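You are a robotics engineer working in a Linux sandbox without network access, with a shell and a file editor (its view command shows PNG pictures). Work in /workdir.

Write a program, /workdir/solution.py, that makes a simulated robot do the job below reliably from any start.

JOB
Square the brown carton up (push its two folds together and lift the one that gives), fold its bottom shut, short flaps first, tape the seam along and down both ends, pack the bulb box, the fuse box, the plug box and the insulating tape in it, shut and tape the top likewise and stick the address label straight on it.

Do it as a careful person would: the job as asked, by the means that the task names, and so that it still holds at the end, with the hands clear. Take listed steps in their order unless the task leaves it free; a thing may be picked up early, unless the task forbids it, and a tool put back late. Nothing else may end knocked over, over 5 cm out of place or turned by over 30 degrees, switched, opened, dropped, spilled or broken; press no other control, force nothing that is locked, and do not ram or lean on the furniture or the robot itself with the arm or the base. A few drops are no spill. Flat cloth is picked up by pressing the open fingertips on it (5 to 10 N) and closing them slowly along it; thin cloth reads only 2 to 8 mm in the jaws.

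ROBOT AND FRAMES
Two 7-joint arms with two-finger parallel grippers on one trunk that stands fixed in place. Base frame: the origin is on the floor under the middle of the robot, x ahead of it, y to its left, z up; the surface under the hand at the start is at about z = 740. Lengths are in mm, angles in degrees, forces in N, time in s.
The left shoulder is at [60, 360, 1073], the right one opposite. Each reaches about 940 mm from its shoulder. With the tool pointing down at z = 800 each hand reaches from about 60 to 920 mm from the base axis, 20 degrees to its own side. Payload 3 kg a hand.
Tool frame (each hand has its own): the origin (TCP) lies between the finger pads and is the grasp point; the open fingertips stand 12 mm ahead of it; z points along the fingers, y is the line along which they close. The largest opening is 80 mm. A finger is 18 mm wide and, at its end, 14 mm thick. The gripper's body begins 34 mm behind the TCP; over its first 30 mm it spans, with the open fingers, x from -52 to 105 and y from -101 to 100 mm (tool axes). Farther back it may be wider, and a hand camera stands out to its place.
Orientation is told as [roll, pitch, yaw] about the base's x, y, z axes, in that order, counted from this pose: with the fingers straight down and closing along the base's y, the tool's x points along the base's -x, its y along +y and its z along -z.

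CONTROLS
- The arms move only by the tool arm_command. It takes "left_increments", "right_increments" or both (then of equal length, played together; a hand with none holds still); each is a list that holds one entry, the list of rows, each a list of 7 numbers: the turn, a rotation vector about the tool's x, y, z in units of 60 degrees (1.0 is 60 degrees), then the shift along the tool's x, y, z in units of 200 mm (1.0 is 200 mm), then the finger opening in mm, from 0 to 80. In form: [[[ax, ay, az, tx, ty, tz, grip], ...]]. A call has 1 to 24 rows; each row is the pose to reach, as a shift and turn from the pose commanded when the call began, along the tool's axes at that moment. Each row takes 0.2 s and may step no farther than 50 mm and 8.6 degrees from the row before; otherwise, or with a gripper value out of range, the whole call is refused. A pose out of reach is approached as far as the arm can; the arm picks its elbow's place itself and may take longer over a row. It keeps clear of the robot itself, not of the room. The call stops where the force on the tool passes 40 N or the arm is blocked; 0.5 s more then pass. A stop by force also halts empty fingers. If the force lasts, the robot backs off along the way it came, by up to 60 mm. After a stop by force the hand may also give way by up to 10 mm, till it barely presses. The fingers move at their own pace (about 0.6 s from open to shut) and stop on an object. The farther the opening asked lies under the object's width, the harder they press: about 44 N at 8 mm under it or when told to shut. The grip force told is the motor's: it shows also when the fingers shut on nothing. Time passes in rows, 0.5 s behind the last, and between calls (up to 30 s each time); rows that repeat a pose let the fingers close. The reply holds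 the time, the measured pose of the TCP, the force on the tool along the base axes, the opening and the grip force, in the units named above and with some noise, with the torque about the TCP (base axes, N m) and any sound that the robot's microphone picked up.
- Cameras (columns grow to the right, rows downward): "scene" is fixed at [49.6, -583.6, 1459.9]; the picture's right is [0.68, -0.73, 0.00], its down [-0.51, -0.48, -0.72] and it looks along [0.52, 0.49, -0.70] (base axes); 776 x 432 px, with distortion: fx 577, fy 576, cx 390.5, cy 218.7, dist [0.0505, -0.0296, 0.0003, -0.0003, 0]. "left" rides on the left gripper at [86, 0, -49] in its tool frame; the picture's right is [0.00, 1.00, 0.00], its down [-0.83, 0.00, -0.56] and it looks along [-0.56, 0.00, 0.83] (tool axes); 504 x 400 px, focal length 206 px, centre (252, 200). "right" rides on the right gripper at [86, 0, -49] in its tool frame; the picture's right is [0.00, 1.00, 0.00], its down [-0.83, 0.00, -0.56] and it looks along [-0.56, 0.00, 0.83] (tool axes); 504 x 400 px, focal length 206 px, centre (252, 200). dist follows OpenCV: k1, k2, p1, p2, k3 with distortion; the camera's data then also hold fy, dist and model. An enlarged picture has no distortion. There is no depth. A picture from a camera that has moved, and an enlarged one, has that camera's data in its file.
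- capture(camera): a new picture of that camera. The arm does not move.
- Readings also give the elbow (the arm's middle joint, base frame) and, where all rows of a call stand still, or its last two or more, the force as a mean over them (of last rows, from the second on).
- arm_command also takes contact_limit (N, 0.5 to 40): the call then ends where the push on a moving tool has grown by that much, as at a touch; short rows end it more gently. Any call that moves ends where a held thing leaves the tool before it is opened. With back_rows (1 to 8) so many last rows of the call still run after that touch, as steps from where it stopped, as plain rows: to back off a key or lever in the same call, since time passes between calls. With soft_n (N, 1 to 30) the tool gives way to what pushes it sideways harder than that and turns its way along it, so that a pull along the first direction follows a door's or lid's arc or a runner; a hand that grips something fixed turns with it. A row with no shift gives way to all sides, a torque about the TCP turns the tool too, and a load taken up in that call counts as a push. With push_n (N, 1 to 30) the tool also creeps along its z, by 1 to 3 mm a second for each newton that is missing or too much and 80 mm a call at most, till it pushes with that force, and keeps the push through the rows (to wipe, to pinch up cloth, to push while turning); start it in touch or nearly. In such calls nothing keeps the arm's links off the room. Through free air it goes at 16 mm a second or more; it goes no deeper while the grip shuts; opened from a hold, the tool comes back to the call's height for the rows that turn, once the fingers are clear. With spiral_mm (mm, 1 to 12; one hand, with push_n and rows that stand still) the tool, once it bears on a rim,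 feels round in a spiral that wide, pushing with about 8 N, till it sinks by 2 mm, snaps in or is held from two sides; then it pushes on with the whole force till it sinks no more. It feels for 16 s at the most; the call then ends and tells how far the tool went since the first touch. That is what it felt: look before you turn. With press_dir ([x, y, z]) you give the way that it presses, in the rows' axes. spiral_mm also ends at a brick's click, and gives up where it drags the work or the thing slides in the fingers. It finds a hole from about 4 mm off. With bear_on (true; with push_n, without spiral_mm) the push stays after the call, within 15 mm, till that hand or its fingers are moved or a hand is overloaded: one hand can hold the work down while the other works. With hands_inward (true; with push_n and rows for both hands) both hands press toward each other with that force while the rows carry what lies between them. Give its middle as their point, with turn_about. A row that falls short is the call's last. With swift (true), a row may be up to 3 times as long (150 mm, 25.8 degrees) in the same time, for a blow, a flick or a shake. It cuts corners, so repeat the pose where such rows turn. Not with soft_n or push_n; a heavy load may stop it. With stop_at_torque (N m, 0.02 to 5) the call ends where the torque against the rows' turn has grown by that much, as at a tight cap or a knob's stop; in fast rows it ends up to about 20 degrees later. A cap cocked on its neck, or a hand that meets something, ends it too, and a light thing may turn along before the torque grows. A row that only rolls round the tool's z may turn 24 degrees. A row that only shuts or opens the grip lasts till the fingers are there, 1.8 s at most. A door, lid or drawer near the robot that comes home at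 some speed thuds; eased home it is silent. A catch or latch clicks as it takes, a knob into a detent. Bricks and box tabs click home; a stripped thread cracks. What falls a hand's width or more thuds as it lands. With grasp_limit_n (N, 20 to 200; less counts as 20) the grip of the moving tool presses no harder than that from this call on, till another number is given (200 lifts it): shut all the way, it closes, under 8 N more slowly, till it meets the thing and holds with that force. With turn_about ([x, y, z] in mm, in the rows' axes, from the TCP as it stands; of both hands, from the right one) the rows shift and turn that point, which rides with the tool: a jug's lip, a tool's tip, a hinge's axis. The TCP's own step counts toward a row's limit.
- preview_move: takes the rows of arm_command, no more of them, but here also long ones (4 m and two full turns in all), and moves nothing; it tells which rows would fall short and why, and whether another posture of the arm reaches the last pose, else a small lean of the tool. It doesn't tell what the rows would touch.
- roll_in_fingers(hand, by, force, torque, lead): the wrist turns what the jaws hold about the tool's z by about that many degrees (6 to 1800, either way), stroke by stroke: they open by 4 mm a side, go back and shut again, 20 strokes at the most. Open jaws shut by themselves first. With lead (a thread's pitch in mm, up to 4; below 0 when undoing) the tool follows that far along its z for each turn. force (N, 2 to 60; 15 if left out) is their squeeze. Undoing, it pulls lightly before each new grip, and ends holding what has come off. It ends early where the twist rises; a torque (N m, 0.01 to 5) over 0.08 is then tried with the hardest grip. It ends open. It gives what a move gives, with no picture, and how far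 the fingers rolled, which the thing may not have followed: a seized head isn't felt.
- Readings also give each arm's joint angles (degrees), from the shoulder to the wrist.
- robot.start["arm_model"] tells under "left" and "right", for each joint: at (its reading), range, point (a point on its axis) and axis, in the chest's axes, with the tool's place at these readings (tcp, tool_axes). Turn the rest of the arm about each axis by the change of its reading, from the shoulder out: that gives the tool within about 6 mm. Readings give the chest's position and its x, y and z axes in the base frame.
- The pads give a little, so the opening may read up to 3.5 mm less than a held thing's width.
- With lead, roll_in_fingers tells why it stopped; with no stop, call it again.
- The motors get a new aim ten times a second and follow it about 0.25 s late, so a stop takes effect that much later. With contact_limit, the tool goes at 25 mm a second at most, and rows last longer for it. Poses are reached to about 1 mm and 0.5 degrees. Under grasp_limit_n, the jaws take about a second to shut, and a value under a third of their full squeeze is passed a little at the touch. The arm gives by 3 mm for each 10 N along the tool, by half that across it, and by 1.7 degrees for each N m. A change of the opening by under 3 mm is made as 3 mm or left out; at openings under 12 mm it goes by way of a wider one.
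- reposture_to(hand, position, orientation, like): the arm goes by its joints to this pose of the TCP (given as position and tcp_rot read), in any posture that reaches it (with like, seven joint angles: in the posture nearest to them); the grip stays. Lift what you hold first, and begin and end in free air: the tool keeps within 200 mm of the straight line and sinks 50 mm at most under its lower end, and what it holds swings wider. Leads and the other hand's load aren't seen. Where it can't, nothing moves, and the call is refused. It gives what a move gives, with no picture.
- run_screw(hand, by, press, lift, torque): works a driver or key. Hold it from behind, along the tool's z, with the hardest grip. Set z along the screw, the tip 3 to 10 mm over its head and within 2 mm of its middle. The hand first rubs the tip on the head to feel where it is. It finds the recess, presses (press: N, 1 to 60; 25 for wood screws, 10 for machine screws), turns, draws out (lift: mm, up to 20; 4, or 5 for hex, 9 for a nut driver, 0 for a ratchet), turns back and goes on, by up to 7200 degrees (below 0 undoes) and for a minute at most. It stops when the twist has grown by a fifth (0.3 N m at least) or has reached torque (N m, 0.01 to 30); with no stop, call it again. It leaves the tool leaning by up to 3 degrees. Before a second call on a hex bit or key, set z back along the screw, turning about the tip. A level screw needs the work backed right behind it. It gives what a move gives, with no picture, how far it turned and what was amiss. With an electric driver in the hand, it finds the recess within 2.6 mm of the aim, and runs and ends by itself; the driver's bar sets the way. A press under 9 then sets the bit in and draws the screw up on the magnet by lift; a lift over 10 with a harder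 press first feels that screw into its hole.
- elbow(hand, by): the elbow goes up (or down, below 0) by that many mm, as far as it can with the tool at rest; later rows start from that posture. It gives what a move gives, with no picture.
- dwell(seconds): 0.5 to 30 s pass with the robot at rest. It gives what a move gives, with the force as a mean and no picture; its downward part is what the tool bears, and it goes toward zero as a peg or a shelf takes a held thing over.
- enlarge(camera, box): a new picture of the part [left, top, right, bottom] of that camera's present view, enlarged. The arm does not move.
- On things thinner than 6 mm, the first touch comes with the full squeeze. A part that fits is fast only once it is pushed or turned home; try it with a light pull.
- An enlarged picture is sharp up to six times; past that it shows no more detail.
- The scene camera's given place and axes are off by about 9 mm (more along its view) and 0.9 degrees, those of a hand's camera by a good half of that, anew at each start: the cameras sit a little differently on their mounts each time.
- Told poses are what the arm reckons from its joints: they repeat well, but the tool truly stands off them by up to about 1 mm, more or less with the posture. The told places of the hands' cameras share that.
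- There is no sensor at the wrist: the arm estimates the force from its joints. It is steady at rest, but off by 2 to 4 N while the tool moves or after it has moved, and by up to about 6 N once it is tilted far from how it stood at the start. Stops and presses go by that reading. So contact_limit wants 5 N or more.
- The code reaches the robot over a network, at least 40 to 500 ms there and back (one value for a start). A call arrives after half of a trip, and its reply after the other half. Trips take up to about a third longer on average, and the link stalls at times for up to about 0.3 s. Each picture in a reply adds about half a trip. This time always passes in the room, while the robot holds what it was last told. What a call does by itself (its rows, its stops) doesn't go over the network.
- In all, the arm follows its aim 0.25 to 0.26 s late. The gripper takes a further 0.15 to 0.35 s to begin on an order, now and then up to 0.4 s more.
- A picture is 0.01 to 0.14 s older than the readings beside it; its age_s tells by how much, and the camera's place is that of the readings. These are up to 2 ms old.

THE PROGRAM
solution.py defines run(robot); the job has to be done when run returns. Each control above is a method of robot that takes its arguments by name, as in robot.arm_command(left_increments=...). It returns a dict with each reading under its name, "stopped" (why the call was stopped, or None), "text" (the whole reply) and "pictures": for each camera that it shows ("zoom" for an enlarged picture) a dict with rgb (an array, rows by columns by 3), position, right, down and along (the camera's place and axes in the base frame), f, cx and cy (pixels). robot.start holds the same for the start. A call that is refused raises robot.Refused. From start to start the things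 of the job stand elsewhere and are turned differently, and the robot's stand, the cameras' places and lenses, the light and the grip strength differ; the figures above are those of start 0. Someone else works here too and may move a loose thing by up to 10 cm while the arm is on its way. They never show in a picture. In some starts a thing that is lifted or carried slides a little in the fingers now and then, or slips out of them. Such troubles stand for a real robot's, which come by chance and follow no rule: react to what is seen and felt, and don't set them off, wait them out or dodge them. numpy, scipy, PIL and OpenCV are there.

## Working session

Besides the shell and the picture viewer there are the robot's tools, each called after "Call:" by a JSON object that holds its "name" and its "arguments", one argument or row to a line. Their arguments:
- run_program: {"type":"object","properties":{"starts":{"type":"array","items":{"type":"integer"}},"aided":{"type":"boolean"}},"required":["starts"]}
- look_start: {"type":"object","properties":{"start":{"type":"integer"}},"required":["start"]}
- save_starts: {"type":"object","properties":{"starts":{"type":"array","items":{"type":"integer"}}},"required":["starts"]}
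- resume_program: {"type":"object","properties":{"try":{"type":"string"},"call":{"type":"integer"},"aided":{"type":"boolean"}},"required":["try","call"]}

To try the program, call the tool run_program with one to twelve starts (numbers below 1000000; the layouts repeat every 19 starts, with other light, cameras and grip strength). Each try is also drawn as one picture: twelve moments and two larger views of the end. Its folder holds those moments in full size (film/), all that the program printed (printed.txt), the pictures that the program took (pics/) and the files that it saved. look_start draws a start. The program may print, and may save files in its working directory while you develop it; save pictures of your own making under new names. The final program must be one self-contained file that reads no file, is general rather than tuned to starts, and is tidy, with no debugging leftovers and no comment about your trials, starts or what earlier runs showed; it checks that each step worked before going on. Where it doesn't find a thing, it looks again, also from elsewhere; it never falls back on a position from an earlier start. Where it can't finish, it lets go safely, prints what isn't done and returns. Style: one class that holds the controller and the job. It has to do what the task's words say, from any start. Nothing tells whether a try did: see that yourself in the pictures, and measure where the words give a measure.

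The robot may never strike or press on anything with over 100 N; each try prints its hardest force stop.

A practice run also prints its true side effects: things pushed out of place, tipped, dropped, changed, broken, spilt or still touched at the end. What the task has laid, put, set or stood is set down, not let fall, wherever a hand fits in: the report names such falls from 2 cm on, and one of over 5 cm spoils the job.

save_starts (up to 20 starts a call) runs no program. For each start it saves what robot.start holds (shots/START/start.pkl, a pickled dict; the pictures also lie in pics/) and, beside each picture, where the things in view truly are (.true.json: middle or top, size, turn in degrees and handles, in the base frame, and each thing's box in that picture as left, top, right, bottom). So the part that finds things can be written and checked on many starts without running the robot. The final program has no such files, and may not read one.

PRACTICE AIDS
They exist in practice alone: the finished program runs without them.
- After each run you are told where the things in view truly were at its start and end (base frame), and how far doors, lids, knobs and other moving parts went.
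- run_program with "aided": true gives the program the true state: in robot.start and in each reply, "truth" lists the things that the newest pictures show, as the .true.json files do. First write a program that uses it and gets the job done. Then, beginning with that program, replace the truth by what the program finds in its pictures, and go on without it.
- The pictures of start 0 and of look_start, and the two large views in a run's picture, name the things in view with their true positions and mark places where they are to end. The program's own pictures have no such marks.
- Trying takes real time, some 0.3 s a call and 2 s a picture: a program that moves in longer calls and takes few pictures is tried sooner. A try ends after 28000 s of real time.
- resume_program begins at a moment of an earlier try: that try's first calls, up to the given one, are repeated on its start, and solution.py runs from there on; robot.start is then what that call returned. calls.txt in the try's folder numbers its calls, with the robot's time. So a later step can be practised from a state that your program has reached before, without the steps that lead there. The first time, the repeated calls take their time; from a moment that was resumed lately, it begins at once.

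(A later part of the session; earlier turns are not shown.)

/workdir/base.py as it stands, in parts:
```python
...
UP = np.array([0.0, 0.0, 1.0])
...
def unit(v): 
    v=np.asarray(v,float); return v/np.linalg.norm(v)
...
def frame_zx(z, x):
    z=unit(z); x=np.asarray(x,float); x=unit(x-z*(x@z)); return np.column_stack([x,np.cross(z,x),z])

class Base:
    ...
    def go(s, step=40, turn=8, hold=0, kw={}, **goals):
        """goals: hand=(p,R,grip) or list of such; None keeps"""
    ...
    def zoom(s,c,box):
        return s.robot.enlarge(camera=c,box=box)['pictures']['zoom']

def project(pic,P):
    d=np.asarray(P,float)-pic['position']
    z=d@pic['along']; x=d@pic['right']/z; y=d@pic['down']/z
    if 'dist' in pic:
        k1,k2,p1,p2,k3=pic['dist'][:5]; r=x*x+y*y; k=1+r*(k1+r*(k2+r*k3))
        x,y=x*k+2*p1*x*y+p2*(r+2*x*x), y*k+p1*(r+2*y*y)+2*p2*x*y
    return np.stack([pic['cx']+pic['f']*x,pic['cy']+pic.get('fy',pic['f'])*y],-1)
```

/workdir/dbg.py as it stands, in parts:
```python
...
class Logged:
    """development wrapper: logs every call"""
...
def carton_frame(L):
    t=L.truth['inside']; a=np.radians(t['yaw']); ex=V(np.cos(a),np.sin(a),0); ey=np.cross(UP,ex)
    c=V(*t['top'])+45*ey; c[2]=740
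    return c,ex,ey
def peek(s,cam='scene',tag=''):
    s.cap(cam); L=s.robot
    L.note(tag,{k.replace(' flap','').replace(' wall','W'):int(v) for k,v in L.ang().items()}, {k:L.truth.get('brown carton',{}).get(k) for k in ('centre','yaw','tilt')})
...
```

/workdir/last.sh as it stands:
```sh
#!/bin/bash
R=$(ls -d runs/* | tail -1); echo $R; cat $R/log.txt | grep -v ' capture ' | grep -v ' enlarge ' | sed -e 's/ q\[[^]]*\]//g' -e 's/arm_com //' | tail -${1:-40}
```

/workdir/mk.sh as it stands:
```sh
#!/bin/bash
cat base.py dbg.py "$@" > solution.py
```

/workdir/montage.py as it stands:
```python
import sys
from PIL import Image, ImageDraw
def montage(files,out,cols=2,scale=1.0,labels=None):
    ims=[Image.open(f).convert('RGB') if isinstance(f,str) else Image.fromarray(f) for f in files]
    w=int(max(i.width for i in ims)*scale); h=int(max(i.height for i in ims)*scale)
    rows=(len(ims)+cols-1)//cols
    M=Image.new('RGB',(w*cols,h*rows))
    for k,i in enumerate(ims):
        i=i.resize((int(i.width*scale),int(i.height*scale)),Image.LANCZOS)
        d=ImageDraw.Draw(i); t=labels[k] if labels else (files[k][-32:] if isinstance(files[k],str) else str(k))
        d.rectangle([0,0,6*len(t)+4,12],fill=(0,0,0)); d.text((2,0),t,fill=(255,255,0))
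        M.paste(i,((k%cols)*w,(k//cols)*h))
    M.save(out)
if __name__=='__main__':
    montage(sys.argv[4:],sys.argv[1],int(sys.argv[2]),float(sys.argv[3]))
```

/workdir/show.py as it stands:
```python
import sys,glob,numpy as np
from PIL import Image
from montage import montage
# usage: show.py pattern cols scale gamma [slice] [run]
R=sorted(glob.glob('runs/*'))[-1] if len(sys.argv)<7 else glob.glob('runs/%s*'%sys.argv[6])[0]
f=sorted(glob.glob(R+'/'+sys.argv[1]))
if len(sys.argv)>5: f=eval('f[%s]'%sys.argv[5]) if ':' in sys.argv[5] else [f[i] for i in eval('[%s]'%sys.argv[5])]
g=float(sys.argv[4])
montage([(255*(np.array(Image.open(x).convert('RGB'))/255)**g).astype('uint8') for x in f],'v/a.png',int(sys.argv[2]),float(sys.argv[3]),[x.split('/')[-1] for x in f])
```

View /workdir/v/a.png

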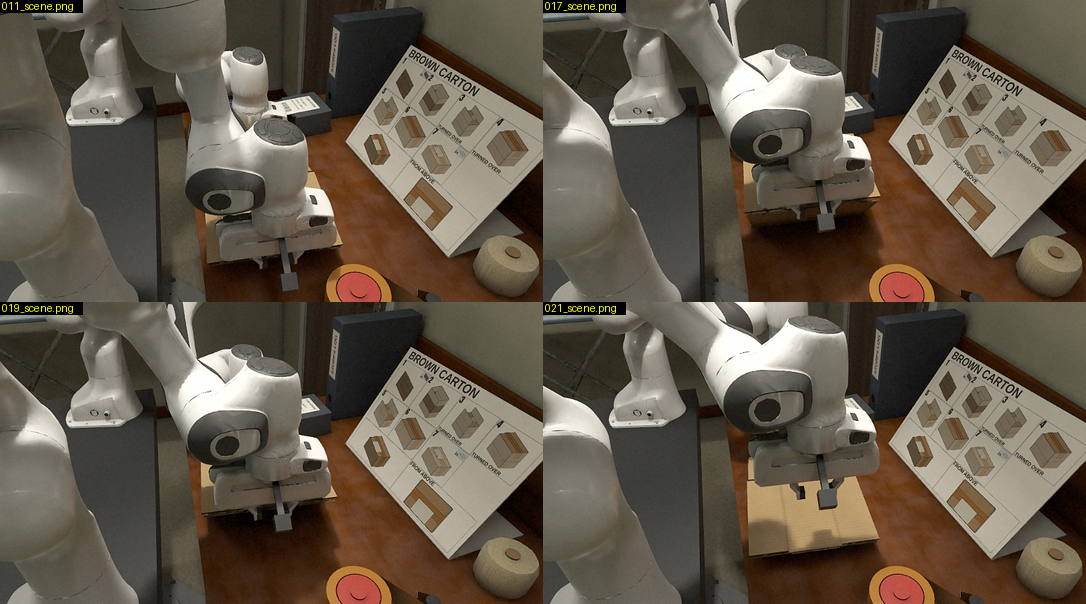

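```bash
cd /workdir; cat > e2.py <<'E'
def fold_pose(c,ex,th,de,bl,br,F,s1):
    a=np.radians(th-de); d=np.radians(de); r=np.radians(th)
    P1=c+ex*s1+UP*(3.2+0.5*np.sin(d)); P0=P1+220*(-ex*np.cos(d)+UP*np.sin(d)); P2=P1+150*(ex*np.cos(a)+UP*np.sin(a))
    out=[]
    for P,b,sg,e in ((P0,bl,1,9.5),(P2,br,-1,5)):
        b=np.radians(b); n=sg*ex*np.cos(b)+UP*np.sin(b); z=sg*ex*np.sin(b)-UP*np.cos(b)
        p=P-n*(8.7+3.3*min(1,np.sin(min(r,np.pi/2))*1.3))-z*e+unit(P2-P0)*sg*F/2.75
        out.append((p,frame_zx(z,-n),40))
    return out
def run(robot):
    L=Logged(robot); s=Base(L)
    c,ex,ey=carton_frame(L)
    l,r=fold_pose(c,ex,2,0,0,0,-16,110)
    s.go(left=(l[0]+UP*150,*l[1:]),right=(r[0]+UP*150,*r[1:]))
    s.go(step=25,left=l,right=(r[0]-UP*5,))
    l,r=fold_pose(c,ex,2,0,0,0,32,110)
    s.go(step=3,left=l,right=(r[0]-UP*5,))
    def seq(rows,step=8):
        P=[fold_pose(c,ex,*x) for x in rows]
        s.go(step=step,turn=4,left=[p[0] for p in P],right=[p[1] for p in P],hold=2)
    seq([(4,0,0,0,31,110),(7,0,0,0,28,110),(10,0,0,0,22,110),(15,1,0,0,14,110),(20,2,0,0,8,110)],4)
    seq([(30,5,3,0,5,115),(40,8,6,0,3,120),(50,12,10,0,2,125)])
    peek(s)
    seq([(60,17,14,0,2,130),(70,22,18,0,2,135),(80,27,22,0,1,140),(90,32,26,0,1,145)])
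    peek(s)
    seq([(100,35,30,0,1,150),(110,38,35,0,1,150),(120,40,40,0,1,150)])
    peek(s)
    seq([(110,35,40,0,0,150),(100,28,40,0,0,150),(95,20,40,0,0,150)])
    peek(s)
    seq([(90,10,40,0,0,150),(85,6,35,0,0,150)])
    peek(s)
    s.go(step=5,left=(s.cmd['left'][0]-ex*25,),right=(s.cmd['right'][0]+ex*25,))
    peek(s)
    s.go(step=15,left=(s.cmd['left'][0]-ex*25+UP*200,),right=(s.cmd['right'][0]+ex*25+UP*100,))
    peek(s)
E
./mk.sh e2.py
```

```text
(no output)
```

Call:
{"name": "run_program", "arguments": {
  "starts": [18],
  "aided": true
}}

```text
start 18: the program ran to its end; ended at 31 s after 18 calls; force stops 1, the hardest at 44 N; side effects: none; picture: runs/010_start18/film.png
truly, at the start (base frame, mm): brown carton middle [406.0, -115.0, 742.0], turned -95.0 degrees; bulb box middle [368.0, 110.0, 760.0], turned 101.0 degrees; brown carton inside top [362.0, -111.0, 818.0], turned -95.0 degrees; fuse box middle [310.0, 211.0, 752.0], turned -88.0 degrees; plug box middle [416.0, 237.0, 760.0], turned -5.0 degrees; insulating tape middle [454.0, 72.0, 749.0], turned 72.0 degrees; address label middle [573.0, 119.0, 815.0], turned -84.0 degrees; carton leaflet middle [800.0, -195.0, 873.0], turned -85.0 degrees; label feeder middle [599.0, 121.0, 777.0], turned -84.0 degrees; brown carton back top flap middle [483.0, -271.0, 751.0], turned to 0.0 degrees (shut 90.0, open 0.0); brown carton right top flap middle [476.0, -306.0, 744.0], turned to -0.0 degrees (shut 90.0, open 0.0); brown carton front top flap middle [495.0, -122.0, 742.0], turned to 0.0 degrees (shut 90.0, open 0.0); brown carton left top flap middle [494.0, -86.0, 748.0], turned to 0.0 degrees (shut 90.0, open 0.0); box file middle [813.0, 165.0, 890.0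], turned -88.0 degrees; brown carton back wall middle [394.0, -264.0, 751.0], turned to 178.0 degrees (shut 90.0, open 0.0); red tape gun middle [464.0, -468.0, 769.0], turned 9.0 degrees
truly, at the end (base frame, mm): brown carton middle [405.0, -154.0, 742.0], turned -95.0 degrees; bulb box middle [368.0, 110.0, 760.0], turned 101.0 degrees; fuse box middle [310.0, 211.0, 752.0], turned -88.0 degrees; plug box middle [416.0, 237.0, 760.0], turned -5.0 degrees; insulating tape middle [458.0, 102.0, 749.0], turned 71.0 degrees; address label middle [573.0, 119.0, 815.0], turned -84.0 degrees; brown carton back wall middle [398.0, -230.0, 874.0], turned to 120.8 degrees (shut 90.0, open 0.0); brown carton left wall middle [411.0, -80.0, 809.0], turned to 59.2 degrees (shut 90.0, open 0.0); brown carton back bottom flap middle [310.0, -222.0, 874.0], turned to 0.0 degrees (shut 90.0, open 0.0); brown carton right wall middle [392.0, -303.0, 807.0], turned to 59.2 degrees (shut 90.0, open 0.0); brown carton back top flap middle [487.0, -237.0, 874.0], turned to 0.0 degrees (shut 90.0, open 0.0); brown carton left top flap middle [495.0, -87.0, 809.0], turned to 0.0 degrees (shut 90.0, open 0.0); brown carton left bottom flap middle [326.0, -73.0, 809.0], turned to 0.0 degrees (shut 90.0, open 0.0); brown carton right bottom flap middle [308.0, -296.0, 807.0], turned to -0.0 degrees (shut 90.0, open 0.0); brown carton right top flap middle [477.0, -310.0, 807.0], turned to -0.0 degrees (shut 90.0, open 0.0); red tape gun middle [468.0, -480.0, 769.0], turned 9.0 degrees
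truly, parts that move: brown carton back top flap turns from 90 (shut) to 0 (open) degrees: 0 at the start, 0 to 0 on the way, 0 at the end; brown carton right top flap turns from 90 (shut) to 0 (open) degrees: -0 at the start, -0 to -0 on the way, -0 at the end; brown carton front top flap turns from 90 (shut) to 0 (open) degrees: 0 at the start, 0 to 0 on the way, 0 at the end; brown carton left top flap turns from 90 (shut) to 0 (open) degrees: 0 at the start, 0 to 0 on the way, 0 at the end; brown carton back wall turns from 90 (shut) to 0 (open) degrees: 178 at the start, 59.6 to 178 on the way, 120.8 at the end; brown carton left wall turns from 90 (shut) to 0 (open) degrees: 2 at the start, 2 to 120.4 on the way, 59.2 at the end; brown carton right wall turns from 90 (shut) to 0 (open) degrees: 2 at the start, 2 to 120.4 on the way, 59.2 at the end; brown carton left bottom flap turns from 90 (shut) to 0 (open) degrees: 0 at the start, 0 to 0 on the way, 0 at the end
```

```bash
cd /workdir; ./last.sh 18 | sed -e "s/'[a-z]* \(top\|bottom\)': -\?0,\? \?//g" -e 's/ T\[[^]]*\]//g'; python3 show.py 'pics/*scene.png' 3 0.6 0.8 1:7
```

```text
runs/010_start18
1 t3.2   |l [417.3 9.5 903.0] [0.0 -0.1 -95.1] F[-1.7 -0.5 0.9] w40.0 g0 |r [382.5 -388.6 903.4] [-0.2 0.1 85.1] F[0.7 -1.0 0.1] w40.0 g0
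2 t5.2   |l [417.8 9.0 753.3] [0.1 -0.1 -95.1] F[-0.6 0.0 0.9] w40.0 g0 |r [383.9 -387.8 752.5] [-0.5 0.1 85.2] F[1.5 3.9 14.4] w40.0 g0
3 t7.2  stopped in row 6 (right hand): the force on the tool passed its limit at 44 N (the readings are from after the stop); the commanded pose is now the measured one |l [417.6 3.3 752.7] [-0.2 0.9 -94.9] F[-1.7 1.0 1.0] w40.0 g0 |r [383.4 -382.5 752.6] [0.0 0.4 84.8] F[0.5 -3.6 3.0] w40.0 g0 >>stops so far: 1, the hardest at 44 N / stopped in row 6 (right hand): the force on the tool passed its limit at 44 N (the readings are from after the stop); the commanded pose is now the measured one
4 t11.0   |l [418.0 5.6 759.3] [-0.1 0.4 -94.7] F[-0.1 9.6 -1.1] w40.0 g0 |r [384.7 -375.4 793.2] [-0.1 0.2 85.1] F[0.2 -9.2 -0.9] w40.0 g0 >>stops so far: 1, the hardest at 44 N
5 t13.6   |l [416.9 -11.9 796.1] [0.1 -10.0 -94.8] F[-2.1 3.1 -1.6] w40.0 g0 |r [385.3 -369.0 839.9] [-0.1 0.1 85.1] F[0.5 -2.6 -1.3] w40.0 g0 >>stops so far: 1, the hardest at 44 N
#  {'backW': 132, 'leftW': 47, 'rightW': 47, } {'centre': [406.0, -130.0, 765.0], 'yaw': -95.0, 'tilt': 11}
7 t17.1   |l [412.2 -58.3 863.4] [0.2 -26.3 -94.8] F[-0.7 0.9 -1.2] w40.0 g0 |r [386.6 -349.9 875.3] [-0.1 0.1 85.2] F[1.1 -2.4 -0.5] w40.0 g0 >>stops so far: 1, the hardest at 44 N
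#  {'backW': 90, 'leftW': 89, 'rightW': 89, } {'centre': [403.0, -165.0, 799.0], 'yaw': -95.0, 'tilt': 31}
9 t19.9   |l [410.6 -81.4 885.1] [0.3 -40.1 -94.9] F[0.2 2.0 -0.3] w40.0 g0 |r [390.9 -301.8 895.7] [-0.1 0.0 85.2] F[1.7 -3.9 -0.1] w40.0 g0 >>stops so far: 1, the hardest at 44 N
#  {'backW': 59, 'leftW': 120, 'rightW': 120, } {'centre': [402.0, -180.0, 811.0], 'yaw': -95.0, 'tilt': 39}
11 t23.2   |l [412.8 -43.5 818.1] [0.3 -40.1 -94.9] F[-1.9 1.3 -0.2] w40.0 g0 |r [389.9 -314.6 893.0] [-0.1 0.0 85.2] F[0.9 -1.9 -0.4] w40.0 g0 >>stops so far: 1, the hardest at 44 N
#  {'backW': 85, 'leftW': 94, 'rightW': 94, } {'centre': [403.0, -162.0, 778.0], 'yaw': -95.0, 'tilt': 19}
13 t25.8   |l [414.8 -31.5 770.7] [0.5 -33.5 -95.3] F[-0.5 -2.1 10.6] w40.0 g0 |r [390.6 -304.6 895.7] [-0.1 0.0 85.2] F[1.6 -1.0 0.2] w40.0 g0 >>stops so far: 1, the hardest at 44 N
#  {'backW': 94, 'leftW': 85, 'rightW': 85, } {'centre': [404.0, -156.0, 753.0], 'yaw': -95.0, 'tilt': 6}
15 t27.7   |l [417.7 -6.2 770.7] [0.7 -33.5 -95.4] F[-0.6 -0.6 10.2] w40.0 g0 |r [388.2 -329.6 895.2] [-0.1 0.0 85.2] F[2.0 -0.3 1.4] w40.0 g0 >>stops so far: 1, the hardest at 44 N
#  {'backW': 112, 'leftW': 67, 'rightW': 67, } {'centre': [405.0, -154.0, 742.0], 'yaw': -95.0, 'tilt': 0}
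17 t31.2   |l [419.3 19.3 966.4] [0.2 -35.2 -95.0] F[-1.4 -1.4 -1.5] w40.0 g0 |r [386.4 -355.0 995.4] [-0.1 0.0 85.2] F[1.6 -2.0 -0.4] w40.0 g0 >>stops so far: 1, the hardest at 44 N
#  {'backW': 120, 'leftW': 59, 'rightW': 59, } {'centre': [405.0, -154.0, 742.0], 'yaw': -95.0, 'tilt': 0}
```

View /workdir/v/a.png

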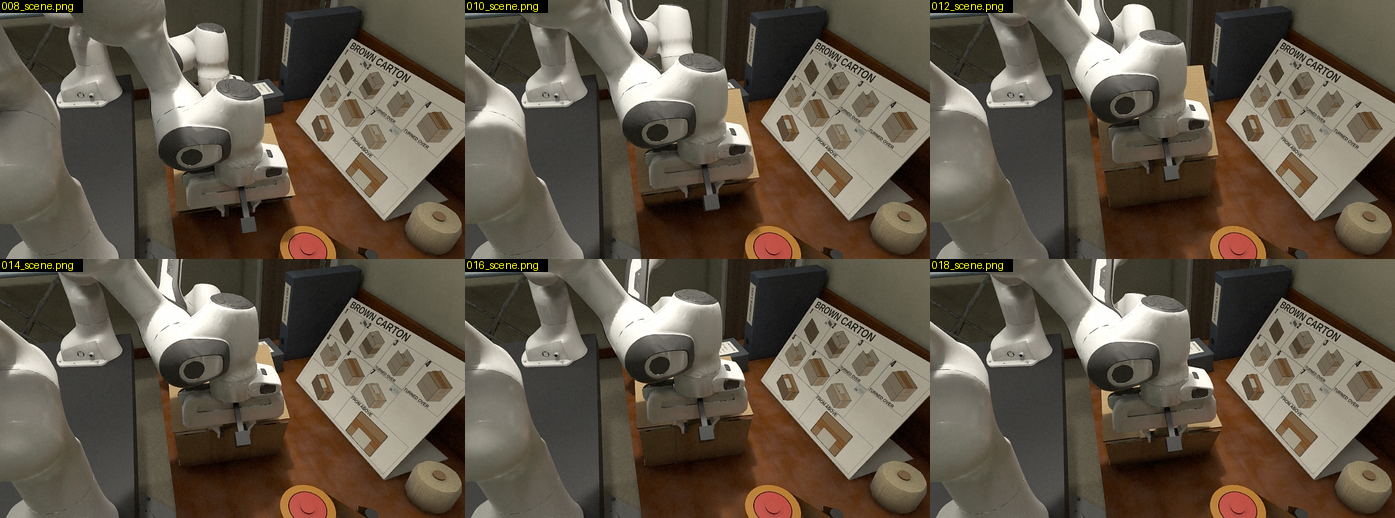

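```bash
cd /workdir
cat > lay.py <<'E'
import json,pickle,numpy as np,cv2
from base import project
from montage import montage
ims=[]
for s in range(19):
    d=pickle.load(open(f'shots/{s}/start.pkl','rb'))
    X,Y=np.meshgrid(np.arange(1000,180,-3.),np.arange(420,-720,-3.),indexing='ij')
    P=np.stack([X,Y,X*0+745],-1); out=np.zeros(X.shape+(3,),np.uint8)
    for c in ['scene']:
        p=d['pictures'][c]; u=project(p,P).astype('float32')
        out=cv2.remap(p['rgb'],u[...,0],u[...,1],cv2.INTER_LINEAR)
    m=out.sum(-1)==0
    p=d['pictures']['right']; u=project(p,P).astype('float32'); o2=cv2.remap(p['rgb'],u[...,0],u[...,1],cv2.INTER_LINEAR); out[m]=o2[m]
    out=(255*(out/255)**0.7).astype('uint8').copy()
    for x in range(200,1001,100): cv2.line(out,(0,int((1000-x)/3)),(6,int((1000-x)/3)),(255,255,0))
    cv2.line(out,(0,int(500/3)),(380,int(500/3)),(0,255,255)); cv2.line(out,(140,0),(140,300),(0,255,255))
    ims.append(out)
montage(ims,'v/a.png',5,1)
E
python3 lay.py
```

```text
(no output)
```

View /workdir/v/a.png

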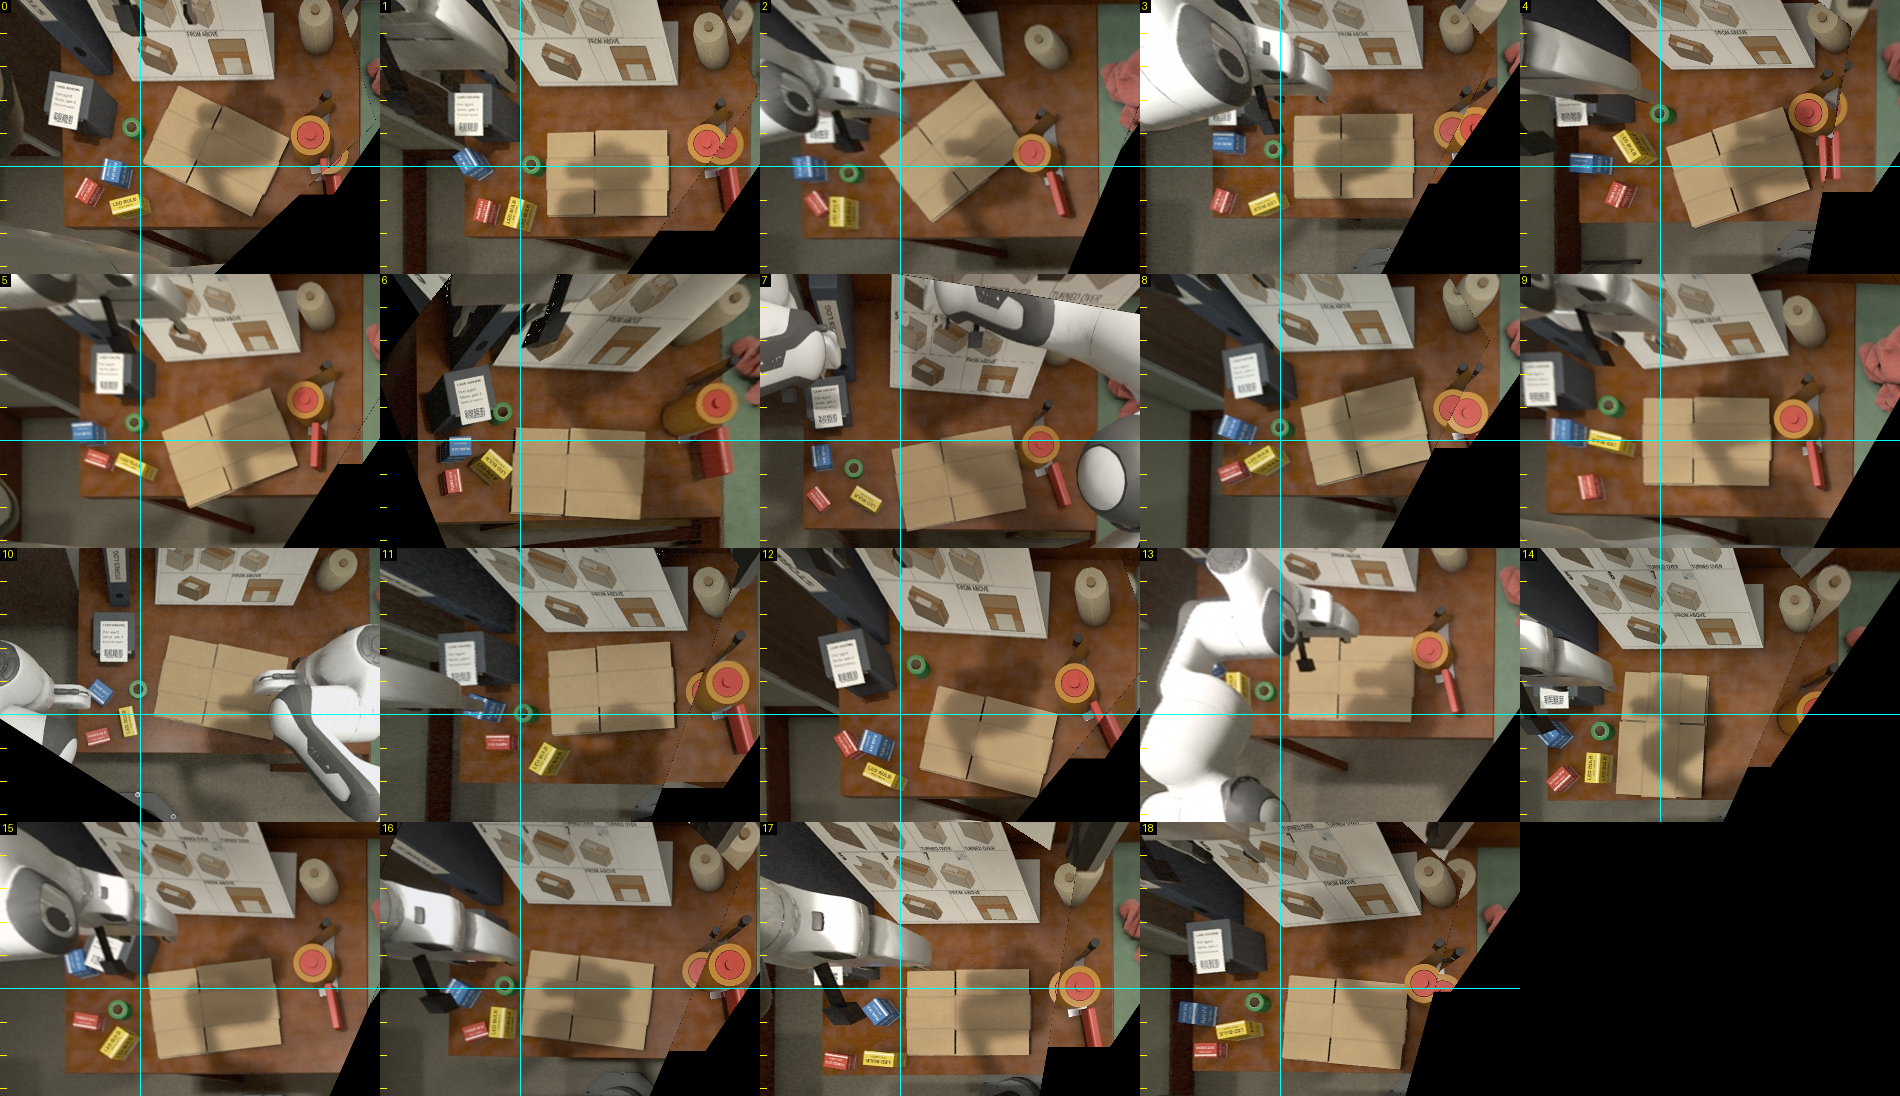

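```bash
cd /workdir; cat > sq.py <<'E'
def fold_pose(c,ex,th,de,bl,br,F,s1):
    a=np.radians(th-de); d=np.radians(de); r=np.radians(th)
    P1=c+ex*s1+UP*(3.2+0.5*np.sin(d)); P0=P1+220*(-ex*np.cos(d)+UP*np.sin(d)); P2=P1+150*(ex*np.cos(a)+UP*np.sin(a))
    out=[]
    for P,b,sg,e in ((P0,bl,1,9.5),(P2,br,-1,5)):
        b=np.radians(b); n=sg*ex*np.cos(b)+UP*np.sin(b); z=sg*ex*np.sin(b)-UP*np.cos(b)
        p=P-n*(8.7+3.3*min(1,np.sin(min(r,np.pi/2))*1.3))-z*e+unit(P2-P0)*sg*F/2.75
        out.append((p,frame_zx(z,-n),40))
    return out
def open_up(s,c,ex):
    l,r=fold_pose(c,ex,2,0,0,0,-16,110)
    s.go(left=(l[0]+UP*150,*l[1:]),right=(r[0]+UP*150,*r[1:]))
    s.go(step=25,left=l,right=(r[0]-UP*0,))
    l,r=fold_pose(c,ex,2,0,0,0,31,110)
    s.go(step=3,left=l,right=(r[0]-UP*0,))
    def seq(rows,step=8):
        P=[fold_pose(c,ex,*x) for x in rows]
        s.go(step=step,turn=4,left=[p[0] for p in P],right=[p[1] for p in P],hold=0)
    seq([(4,0,0,0,31,110),(7,0,0,0,28,110),(10,0,0,0,22,110),(15,1,0,0,14,110),(20,2,0,0,8,110)],4)
    seq([(30,5,3,0,5,120),(40,8,6,0,3,135),(50,12,10,0,2,150),(60,17,14,0,2,165),(70,22,18,0,2,180),(80,27,22,0,1,195),(90,32,26,0,1,210)])
    seq([(100,35,30,0,1,225),(110,38,35,0,1,240),(120,40,40,0,1,250)])
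    return seq
E
cat > e2.py <<'E'
def run(robot):
    L=Logged(robot); s=Base(L)
    c,ex,ey=carton_frame(L)
    seq=open_up(s,c,ex)
    L.dwell(seconds=20)
    seq([(110,35,40,0,0,250),(100,28,38,0,0,250),(90,20,32,0,0,250),(80,10,27,0,0,250),(70,3,22,0,0,250),(60,1,22,0,0,250)])
    s.go(step=5,left=(s.cmd['left'][0]-ex*25,),right=(s.cmd['right'][0]+ex*15,))
    s.go(step=25,left=(s.cmd['left'][0]-ex*50+UP*250,),right=(s.cmd['right'][0]+UP*100,))
    peek(s)
    for top in (140,155,170):
        c,ex,ey=carton_frame(L); th=L.truth['left wall']['now']
        def pos(th,d): 
            r=np.radians(th); return c+ex*(110+150*np.cos(r)-15)+UP*(3.2+150*np.sin(r)+3.5+12-d)
        s.go(step=20,right=(pos(th,-10),))
        s.go(step=3,right=(pos(th,1.2),),hold=2)
        A=list(np.arange(th,top,4))+[top]
        for i in range(0,len(A),6):
            s.go(step=12,right=[(pos(a,1.2),) for a in A[i:i+6]],hold=2)
        peek(s)
        s.go(step=12,right=[(pos(a,0),) for a in np.arange(top,100,-5)]+[(pos(100,-60),)])
        peek(s)
E
./mk.sh sq.py e2.py
```

```text
(no output)
```

Call:
{"name": "run_program", "arguments": {
  "starts": [15],
  "aided": true
}}

```text
start 15: the program ran to its end; ended at 111 s after 44 calls; force stops 0; side effects: none; picture: runs/011_start15/film.png
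truly, at the start (base frame, mm): brown carton middle [427.0, -180.0, 742.0], turned -83.0 degrees; bulb box middle [330.0, 7.0, 760.0], turned -36.0 degrees; brown carton inside top [383.0, -186.0, 818.0], turned -83.0 degrees; fuse box middle [395.0, 105.0, 752.0], turned -99.0 degrees; plug box middle [560.0, 116.0, 760.0], turned -168.0 degrees; insulating tape middle [430.0, 17.0, 749.0], turned 88.0 degrees; address label middle [575.0, -6.0, 815.0], turned -111.0 degrees; label feeder middle [599.0, -15.0, 777.0], turned -111.0 degrees; brown carton back top flap middle [533.0, -319.0, 751.0], turned to 0.0 degrees (shut 90.0, open 0.0); brown carton back wall middle [445.0, -329.0, 751.0], turned to 178.0 degrees (shut 90.0, open 0.0); box file middle [813.0, 65.0, 890.0], turned -88.0 degrees; brown carton right top flap middle [533.0, -354.0, 744.0], turned to -0.0 degrees (shut 90.0, open 0.0); brown carton right wall middle [449.0, -364.0, 744.0], turned to 2.0 degrees (shut 90.0, open 0.0); brown carton back bottom flap middle [356.0, -340.0, 751.0], turned to 0.0 degrees (shut 90.0, open 0.0); brown carton right bottom flap middle [364.0, -374.0, 744.0], turned to -0.0 degrees (shut 90.0, open 0.0); brown carton front top flap middle [515.0, -170.0, 742.0], turned to 0.0 degrees (shut 90.0, open 0.0)
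truly, at the end (base frame, mm): brown carton middle [425.0, -180.0, 742.0], turned -82.0 degrees; bulb box middle [330.0, 7.0, 760.0], turned -36.0 degrees; brown carton inside top [381.0, -186.0, 818.0], turned -82.0 degrees; fuse box middle [395.0, 105.0, 752.0], turned -99.0 degrees; plug box middle [560.0, 116.0, 760.0], turned -168.0 degrees; insulating tape middle [430.0, 17.0, 749.0], turned 88.0 degrees; address label middle [575.0, -6.0, 815.0], turned -111.0 degrees; brown carton left wall middle [417.0, -121.0, 799.0], turned to 46.3 degrees (shut 90.0, open 0.0); brown carton back wall middle [439.0, -282.0, 854.0], turned to 133.7 degrees (shut 90.0, open 0.0); brown carton left top flap middle [501.0, -109.0, 799.0], turned to 0.0 degrees (shut 90.0, open 0.0); brown carton left bottom flap middle [333.0, -132.0, 799.0], turned to 0.0 degrees (shut 90.0, open 0.0); brown carton back top flap middle [527.0, -270.0, 854.0], turned to 0.0 degrees (shut 90.0, open 0.0); brown carton back bottom flap middle [351.0, -294.0, 854.0], turned to 0.0 degrees (shut 90.0, open 0.0); brown carton right wall middle [447.0, -341.0, 797.0], turned to 46.3 degrees (shut 90.0, open 0.0); brown carton right top flap middle [532.0, -329.0, 797.0], turned to -0.0 degrees (shut 90.0, open 0.0); brown carton right bottom flap middle [363.0, -353.0, 797.0], turned to -0.0 degrees (shut 90.0, open 0.0)
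truly, parts that move: brown carton back top flap turns from 90 (shut) to 0 (open) degrees: 0 at the start, 0 to 0 on the way, 0 at the end; brown carton back wall turns from 90 (shut) to 0 (open) degrees: 178 at the start, 60 to 178 on the way, 133.7 at the end; brown carton right top flap turns from 90 (shut) to 0 (open) degrees: -0 at the start, -0 to -0 on the way, -0 at the end; brown carton right wall turns from 90 (shut) to 0 (open) degrees: 2 at the start, 2 to 120 on the way, 46.3 at the end; brown carton back bottom flap turns from 90 (shut) to 0 (open) degrees: 0 at the start, 0 to 0 on the way, 0 at the end; brown carton right bottom flap turns from 90 (shut) to 0 (open) degrees: -0 at the start, -0 to -0 on the way, -0 at the end; brown carton front top flap turns from 90 (shut) to 0 (open) degrees: 0 at the start, 0 to 0 on the way, 0 at the end; brown carton left wall turns from 90 (shut) to 0 (open) degrees: 2 at the start, 2 to 120 on the way, 46.3 at the end
```

```bash
cd /workdir; ./last.sh 38 | sed -e "s/'[a-z]* \(top\|bottom\)': -\?0,\? \?//g" -e 's/ T\[[^]]*\]//g' -e 's/ w40.. g.//g' -e "s/'backW': [0-9]*, //"; python3 show.py 'pics/*scene.png' 4 0.55 0.8 1:9
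```

```text
runs/011_start15
7 t18.5   |l [436.1 -246.2 885.3] [-0.1 -39.9 -83.0] F[0.4 2.9 -0.1] |r [462.4 -466.6 896.0] [0.1 0.0 96.7] F[0.3 -2.5 0.4]
8 dwell t39.1 {'seconds': 20}  |l [435.9 -246.3 885.0] [-0.1 -39.9 -83.0] F[0.7 2.5 -0.2] |r [462.4 -466.7 895.8] [0.1 0.0 96.8] F[0.2 -2.1 0.4]
9 t44.5   |l [429.8 -195.8 754.6] [0.0 -22.0 -83.0] F[-0.3 3.3 7.4] |r [468.0 -517.3 876.7] [0.1 0.0 96.8] F[-0.3 0.5 2.4]
10 t46.4   |l [425.7 -173.3 754.6] [0.0 -22.4 -83.0] F[0.4 -5.6 5.2] |r [470.5 -532.0 876.9] [0.1 0.0 96.8] F[0.4 -0.2 2.5]
11 t49.2   |l [420.2 -121.2 1000.9] [0.0 -22.0 -83.0] F[0.3 1.1 0.1] |r [471.0 -532.5 976.7] [0.2 0.0 96.8] F[-0.4 -1.1 0.3]
#  {'rightW': 71, 'leftW': 71, } {'centre': [444.0, -321.0, 742.0], 'yaw': -83.0, 'tilt': 0}
13 t51.0   |r [460.3 -462.4 910.4] [0.1 0.0 96.8] F[-0.4 -1.4 2.2]
14 t52.9   |r [460.7 -463.0 901.4] [0.0 0.0 96.8] F[-2.1 -1.6 5.8] w39.8 g0
15 t55.1   |r [454.5 -411.7 907.9] [0.1 0.0 96.8] F[-0.5 -1.2 0.7]
16 t57.3   |r [447.0 -351.4 894.2] [0.0 0.0 96.8] F[-0.9 -3.0 4.4]
17 t59.5   |r [441.2 -301.7 855.1] [0.1 0.0 96.8] F[0.1 -0.4 2.4]
18 t60.8   |r [441.5 -301.3 854.5] [0.1 0.0 96.8] F[1.0 -1.0 2.1]
#  {'rightW': 39, 'leftW': 39, } {'centre': [426.0, -181.0, 742.0], 'yaw': -82.0, 'tilt': 0}
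20 t65.8   |r [451.0 -389.3 966.5] [0.1 0.0 96.8] F[-0.5 0.0 2.5]
#  {'rightW': 46, 'leftW': 46, } {'centre': [425.0, -181.0, 742.0], 'yaw': -82.0, 'tilt': 0}
22 t67.7   |r [452.9 -377.6 876.7] [0.2 0.0 96.8] F[-0.9 -0.3 1.2]
23 t69.5   |r [453.2 -377.9 866.8] [0.1 0.0 96.8] F[0.0 -2.1 3.8]
24 t71.7   |r [446.4 -335.1 895.1] [0.1 0.0 96.8] F[0.0 -0.6 1.6]
25 t73.9   |r [438.2 -274.3 907.3] [0.1 0.0 96.8] F[0.4 -1.7 0.5]
26 t76.2   |r [429.9 -213.6 894.2] [0.2 0.0 96.8] F[0.2 -1.6 1.8]
27 t77.0   |r [430.0 -213.7 894.3] [0.1 0.0 96.8] F[0.2 -1.6 1.8] >>right hand out of reach, approached as far as the arm can: row 1 (row 1: the arm would meet the other arm; short by 10.0 mm and 0.0 degrees)
28 t79.8   |r [427.7 -201.2 876.8] [0.1 0.0 96.8] F[-0.6 -0.5 1.3] >>right hand out of reach, approached as far as the arm can: row 3 (row 3: the arm would meet the other arm; short by 9.0 mm and 0.0 degrees)
#  {'rightW': 46, 'leftW': 46, } {'centre': [425.0, -180.0, 742.0], 'yaw': -82.0, 'tilt': 0}
30 t85.4   |r [441.9 -303.6 990.7] [0.1 0.0 96.8] F[-0.6 -0.2 1.0]
31 t86.6   |r [443.0 -309.5 1022.1] [0.1 0.0 96.8] F[-0.8 0.4 1.9]
#  {'rightW': 46, 'leftW': 46, } {'centre': [425.0, -180.0, 742.0], 'yaw': -82.0, 'tilt': 0}
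33 t89.0   |r [460.6 -437.0 932.1] [0.1 -0.1 96.9] F[-0.2 -0.5 3.1]
34 t90.8   |r [461.1 -436.9 921.2] [0.1 0.0 96.8] F[1.3 -0.4 2.2]
35 t93.1   |r [455.2 -394.4 950.3] [0.1 0.0 96.8] F[0.3 0.6 1.7]
36 t95.3   |r [446.4 -333.4 963.1] [0.1 0.0 96.8] F[-0.3 -1.4 1.4]
37 t97.5   |r [438.5 -273.1 950.0] [0.1 0.0 96.8] F[-1.3 -1.5 2.0]
38 t99.8   |r [431.1 -223.7 912.6] [0.1 0.0 96.8] F[-1.9 -1.5 2.4]
39 t101.4   |r [427.7 -199.5 877.0] [0.1 0.0 96.8] F[-1.0 -0.8 1.3] >>right hand out of reach, approached as far as the arm can: row 5 (row 5: the arm would meet the other arm; short by 9.0 mm and 0.0 degrees)
40 t102.3   |r [427.3 -199.8 875.7] [0.1 0.0 96.8] F[-1.3 -1.1 2.7] >>right hand out of reach, approached as far as the arm can: row 1 (row 1: the arm would meet the other arm; short by 9.0 mm and 0.0 degrees)
#  {'rightW': 46, 'leftW': 46, } {'centre': [425.0, -180.0, 742.0], 'yaw': -82.0, 'tilt': 0}
42 t108.0   |r [440.4 -289.2 989.2] [0.1 -0.1 96.8] F[-1.2 0.0 1.9]
43 t110.4   |r [444.6 -320.3 1059.0] [0.1 0.0 96.8] F[-0.1 -1.2 0.1]
#  {'rightW': 46, 'leftW': 46, } {'centre': [425.0, -180.0, 742.0], 'yaw': -82.0, 'tilt': 0}
```

View /workdir/v/a.png

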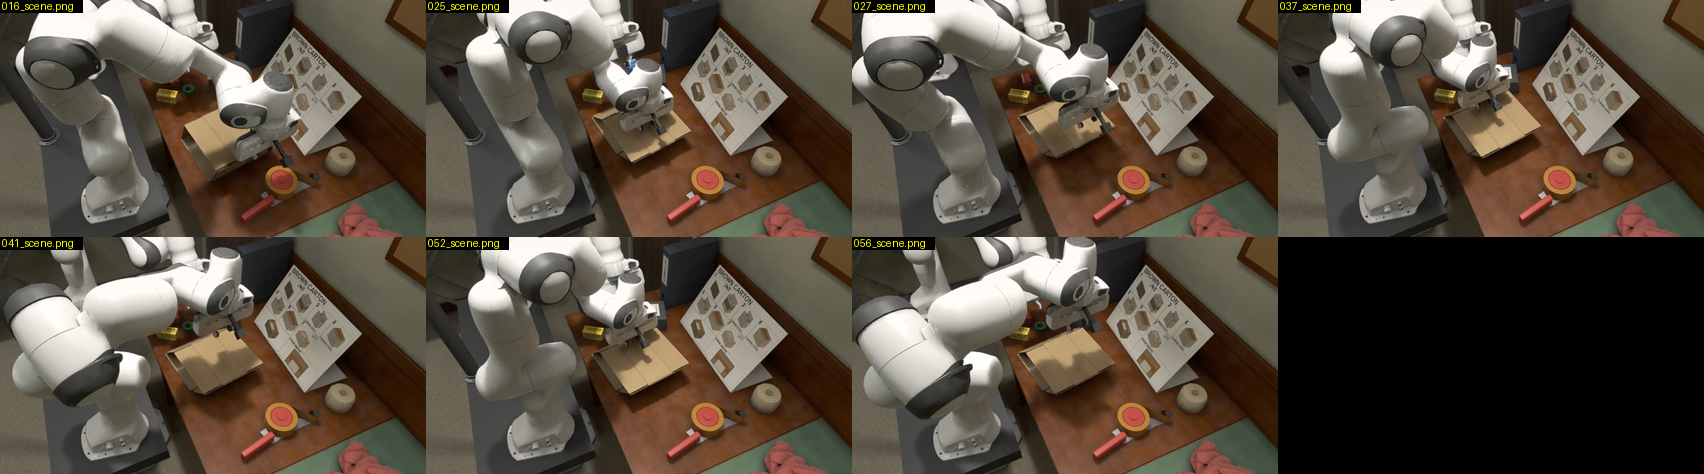

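```bash
cd /workdir; cat > e2.py <<'E'
def run(robot):
    L=Logged(robot); s=Base(L)
    c,ex,ey=carton_frame(L)
    seq=open_up(s,c,ex)
    down=[(110,35,40,0,0,250),(100,28,40,0,0,250),(90,20,40,0,0,250),(80,13,40,0,0,250),(55,10,40,0,0,250)]
    up=down[::-1]+[(120,40,40,0,1,250)]
    def rest():
        seq(down,15); peek(s); seq(up,15)
    rest(); rest()
    L.dwell(seconds=30);L.dwell(seconds=30)
    rest()
    more=[(130,45,45,5,1,250),(140,50,50,12,1,250)]
    seq(more); peek(s); seq(more[:1]+up[-1:]); rest()
    seq(more); L.dwell(seconds=30); seq(more[:1]+up[-1:]); rest()
E
./mk.sh sq.py e2.py
```

```text
(no output)
```

Call:
{"name": "run_program", "arguments": {
  "starts": [15],
  "aided": true
}}

```text
start 15: the program ran to its end; ended at 153 s after 30 calls; force stops 1, the hardest at 41 N; side effects: none; picture: runs/012_start15/film.png
truly, at the start (base frame, mm): brown carton middle [427.0, -180.0, 742.0], turned -83.0 degrees; bulb box middle [330.0, 7.0, 760.0], turned -36.0 degrees; brown carton inside top [383.0, -186.0, 818.0], turned -83.0 degrees; fuse box middle [395.0, 105.0, 752.0], turned -99.0 degrees; plug box middle [560.0, 116.0, 760.0], turned -168.0 degrees; insulating tape middle [430.0, 17.0, 749.0], turned 88.0 degrees; address label middle [575.0, -6.0, 815.0], turned -111.0 degrees; label feeder middle [599.0, -15.0, 777.0], turned -111.0 degrees; brown carton back top flap middle [533.0, -319.0, 751.0], turned to 0.0 degrees (shut 90.0, open 0.0); brown carton back wall middle [445.0, -329.0, 751.0], turned to 178.0 degrees (shut 90.0, open 0.0); box file middle [813.0, 65.0, 890.0], turned -88.0 degrees; brown carton right top flap middle [533.0, -354.0, 744.0], turned to -0.0 degrees (shut 90.0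, open 0.0); brown carton right wall middle [449.0, -364.0, 744.0], turned to 2.0 degrees (shut 90.0, open 0.0); brown carton back bottom flap middle [356.0, -340.0, 751.0], turned to 0.0 degrees (shut 90.0, open 0.0); brown carton right bottom flap middle [364.0, -374.0, 744.0], turned to -0.0 degrees (shut 90.0, open 0.0); brown carton front top flap middle [515.0, -170.0, 742.0], turned to 0.0 degrees (shut 90.0, open 0.0)
truly, at the end (base frame, mm): brown carton middle [442.0, -303.0, 742.0], turned -83.0 degrees; bulb box middle [330.0, 7.0, 760.0], turned -36.0 degrees; brown carton inside top [397.0, -308.0, 818.0], turned -83.0 degrees; fuse box middle [395.0, 105.0, 752.0], turned -99.0 degrees; plug box middle [560.0, 116.0, 760.0], turned -168.0 degrees; insulating tape middle [430.0, 17.0, 749.0], turned 88.0 degrees; address label middle [575.0, -6.0, 815.0], turned -111.0 degrees; brown carton back wall middle [453.0, -404.0, 855.0], turned to 132.9 degrees (shut 90.0, open 0.0); brown carton left wall middle [435.0, -243.0, 800.0], turned to 47.1 degrees (shut 90.0, open 0.0); brown carton right wall middle [461.0, -464.0, 797.0], turned to 47.1 degrees (shut 90.0, open 0.0); brown carton back top flap middle [542.0, -394.0, 855.0], turned to 0.0 degrees (shut 90.0, open 0.0); brown carton back bottom flap middle [365.0, -414.0, 855.0], turned to 0.0 degrees (shut 90.0, open 0.0); brown carton left top flap middle [519.0, -233.0, 800.0], turned to 0.0 degrees (shut 90.0, open 0.0); brown carton left bottom flap middle [350.0, -253.0, 800.0], turned to 0.0 degrees (shut 90.0, open 0.0); brown carton right top flap middle [545.0, -454.0, 797.0], turned to 0.0 degrees (shut 90.0, open 0.0); brown carton right bottom flap middle [376.0, -474.0, 797.0],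 turned to 0.0 degrees (shut 90.0, open 0.0)
truly, parts that move: brown carton back top flap turns from 90 (shut) to 0 (open) degrees: 0 at the start, 0 to 0 on the way, 0 at the end; brown carton back wall turns from 90 (shut) to 0 (open) degrees: 178 at the start, 59.9 to 178 on the way, 132.9 at the end; brown carton right top flap turns from 90 (shut) to 0 (open) degrees: -0 at the start, -0 to -0 on the way, 0 at the end; brown carton right wall turns from 90 (shut) to 0 (open) degrees: 2 at the start, 2 to 120 on the way, 47.1 at the end; brown carton back bottom flap turns from 90 (shut) to 0 (open) degrees: 0 at the start, 0 to 0 on the way, 0 at the end; brown carton right bottom flap turns from 90 (shut) to 0 (open) degrees: -0 at the start, -0 to -0 on the way, 0 at the end; brown carton front top flap turns from 90 (shut) to 0 (open) degrees: 0 at the start, 0 to 0 on the way, 0 at the end; brown carton left wall turns from 90 (shut) to 0 (open) degrees: 2 at the start, 2 to 120.1 on the way, 47.1 at the end
```

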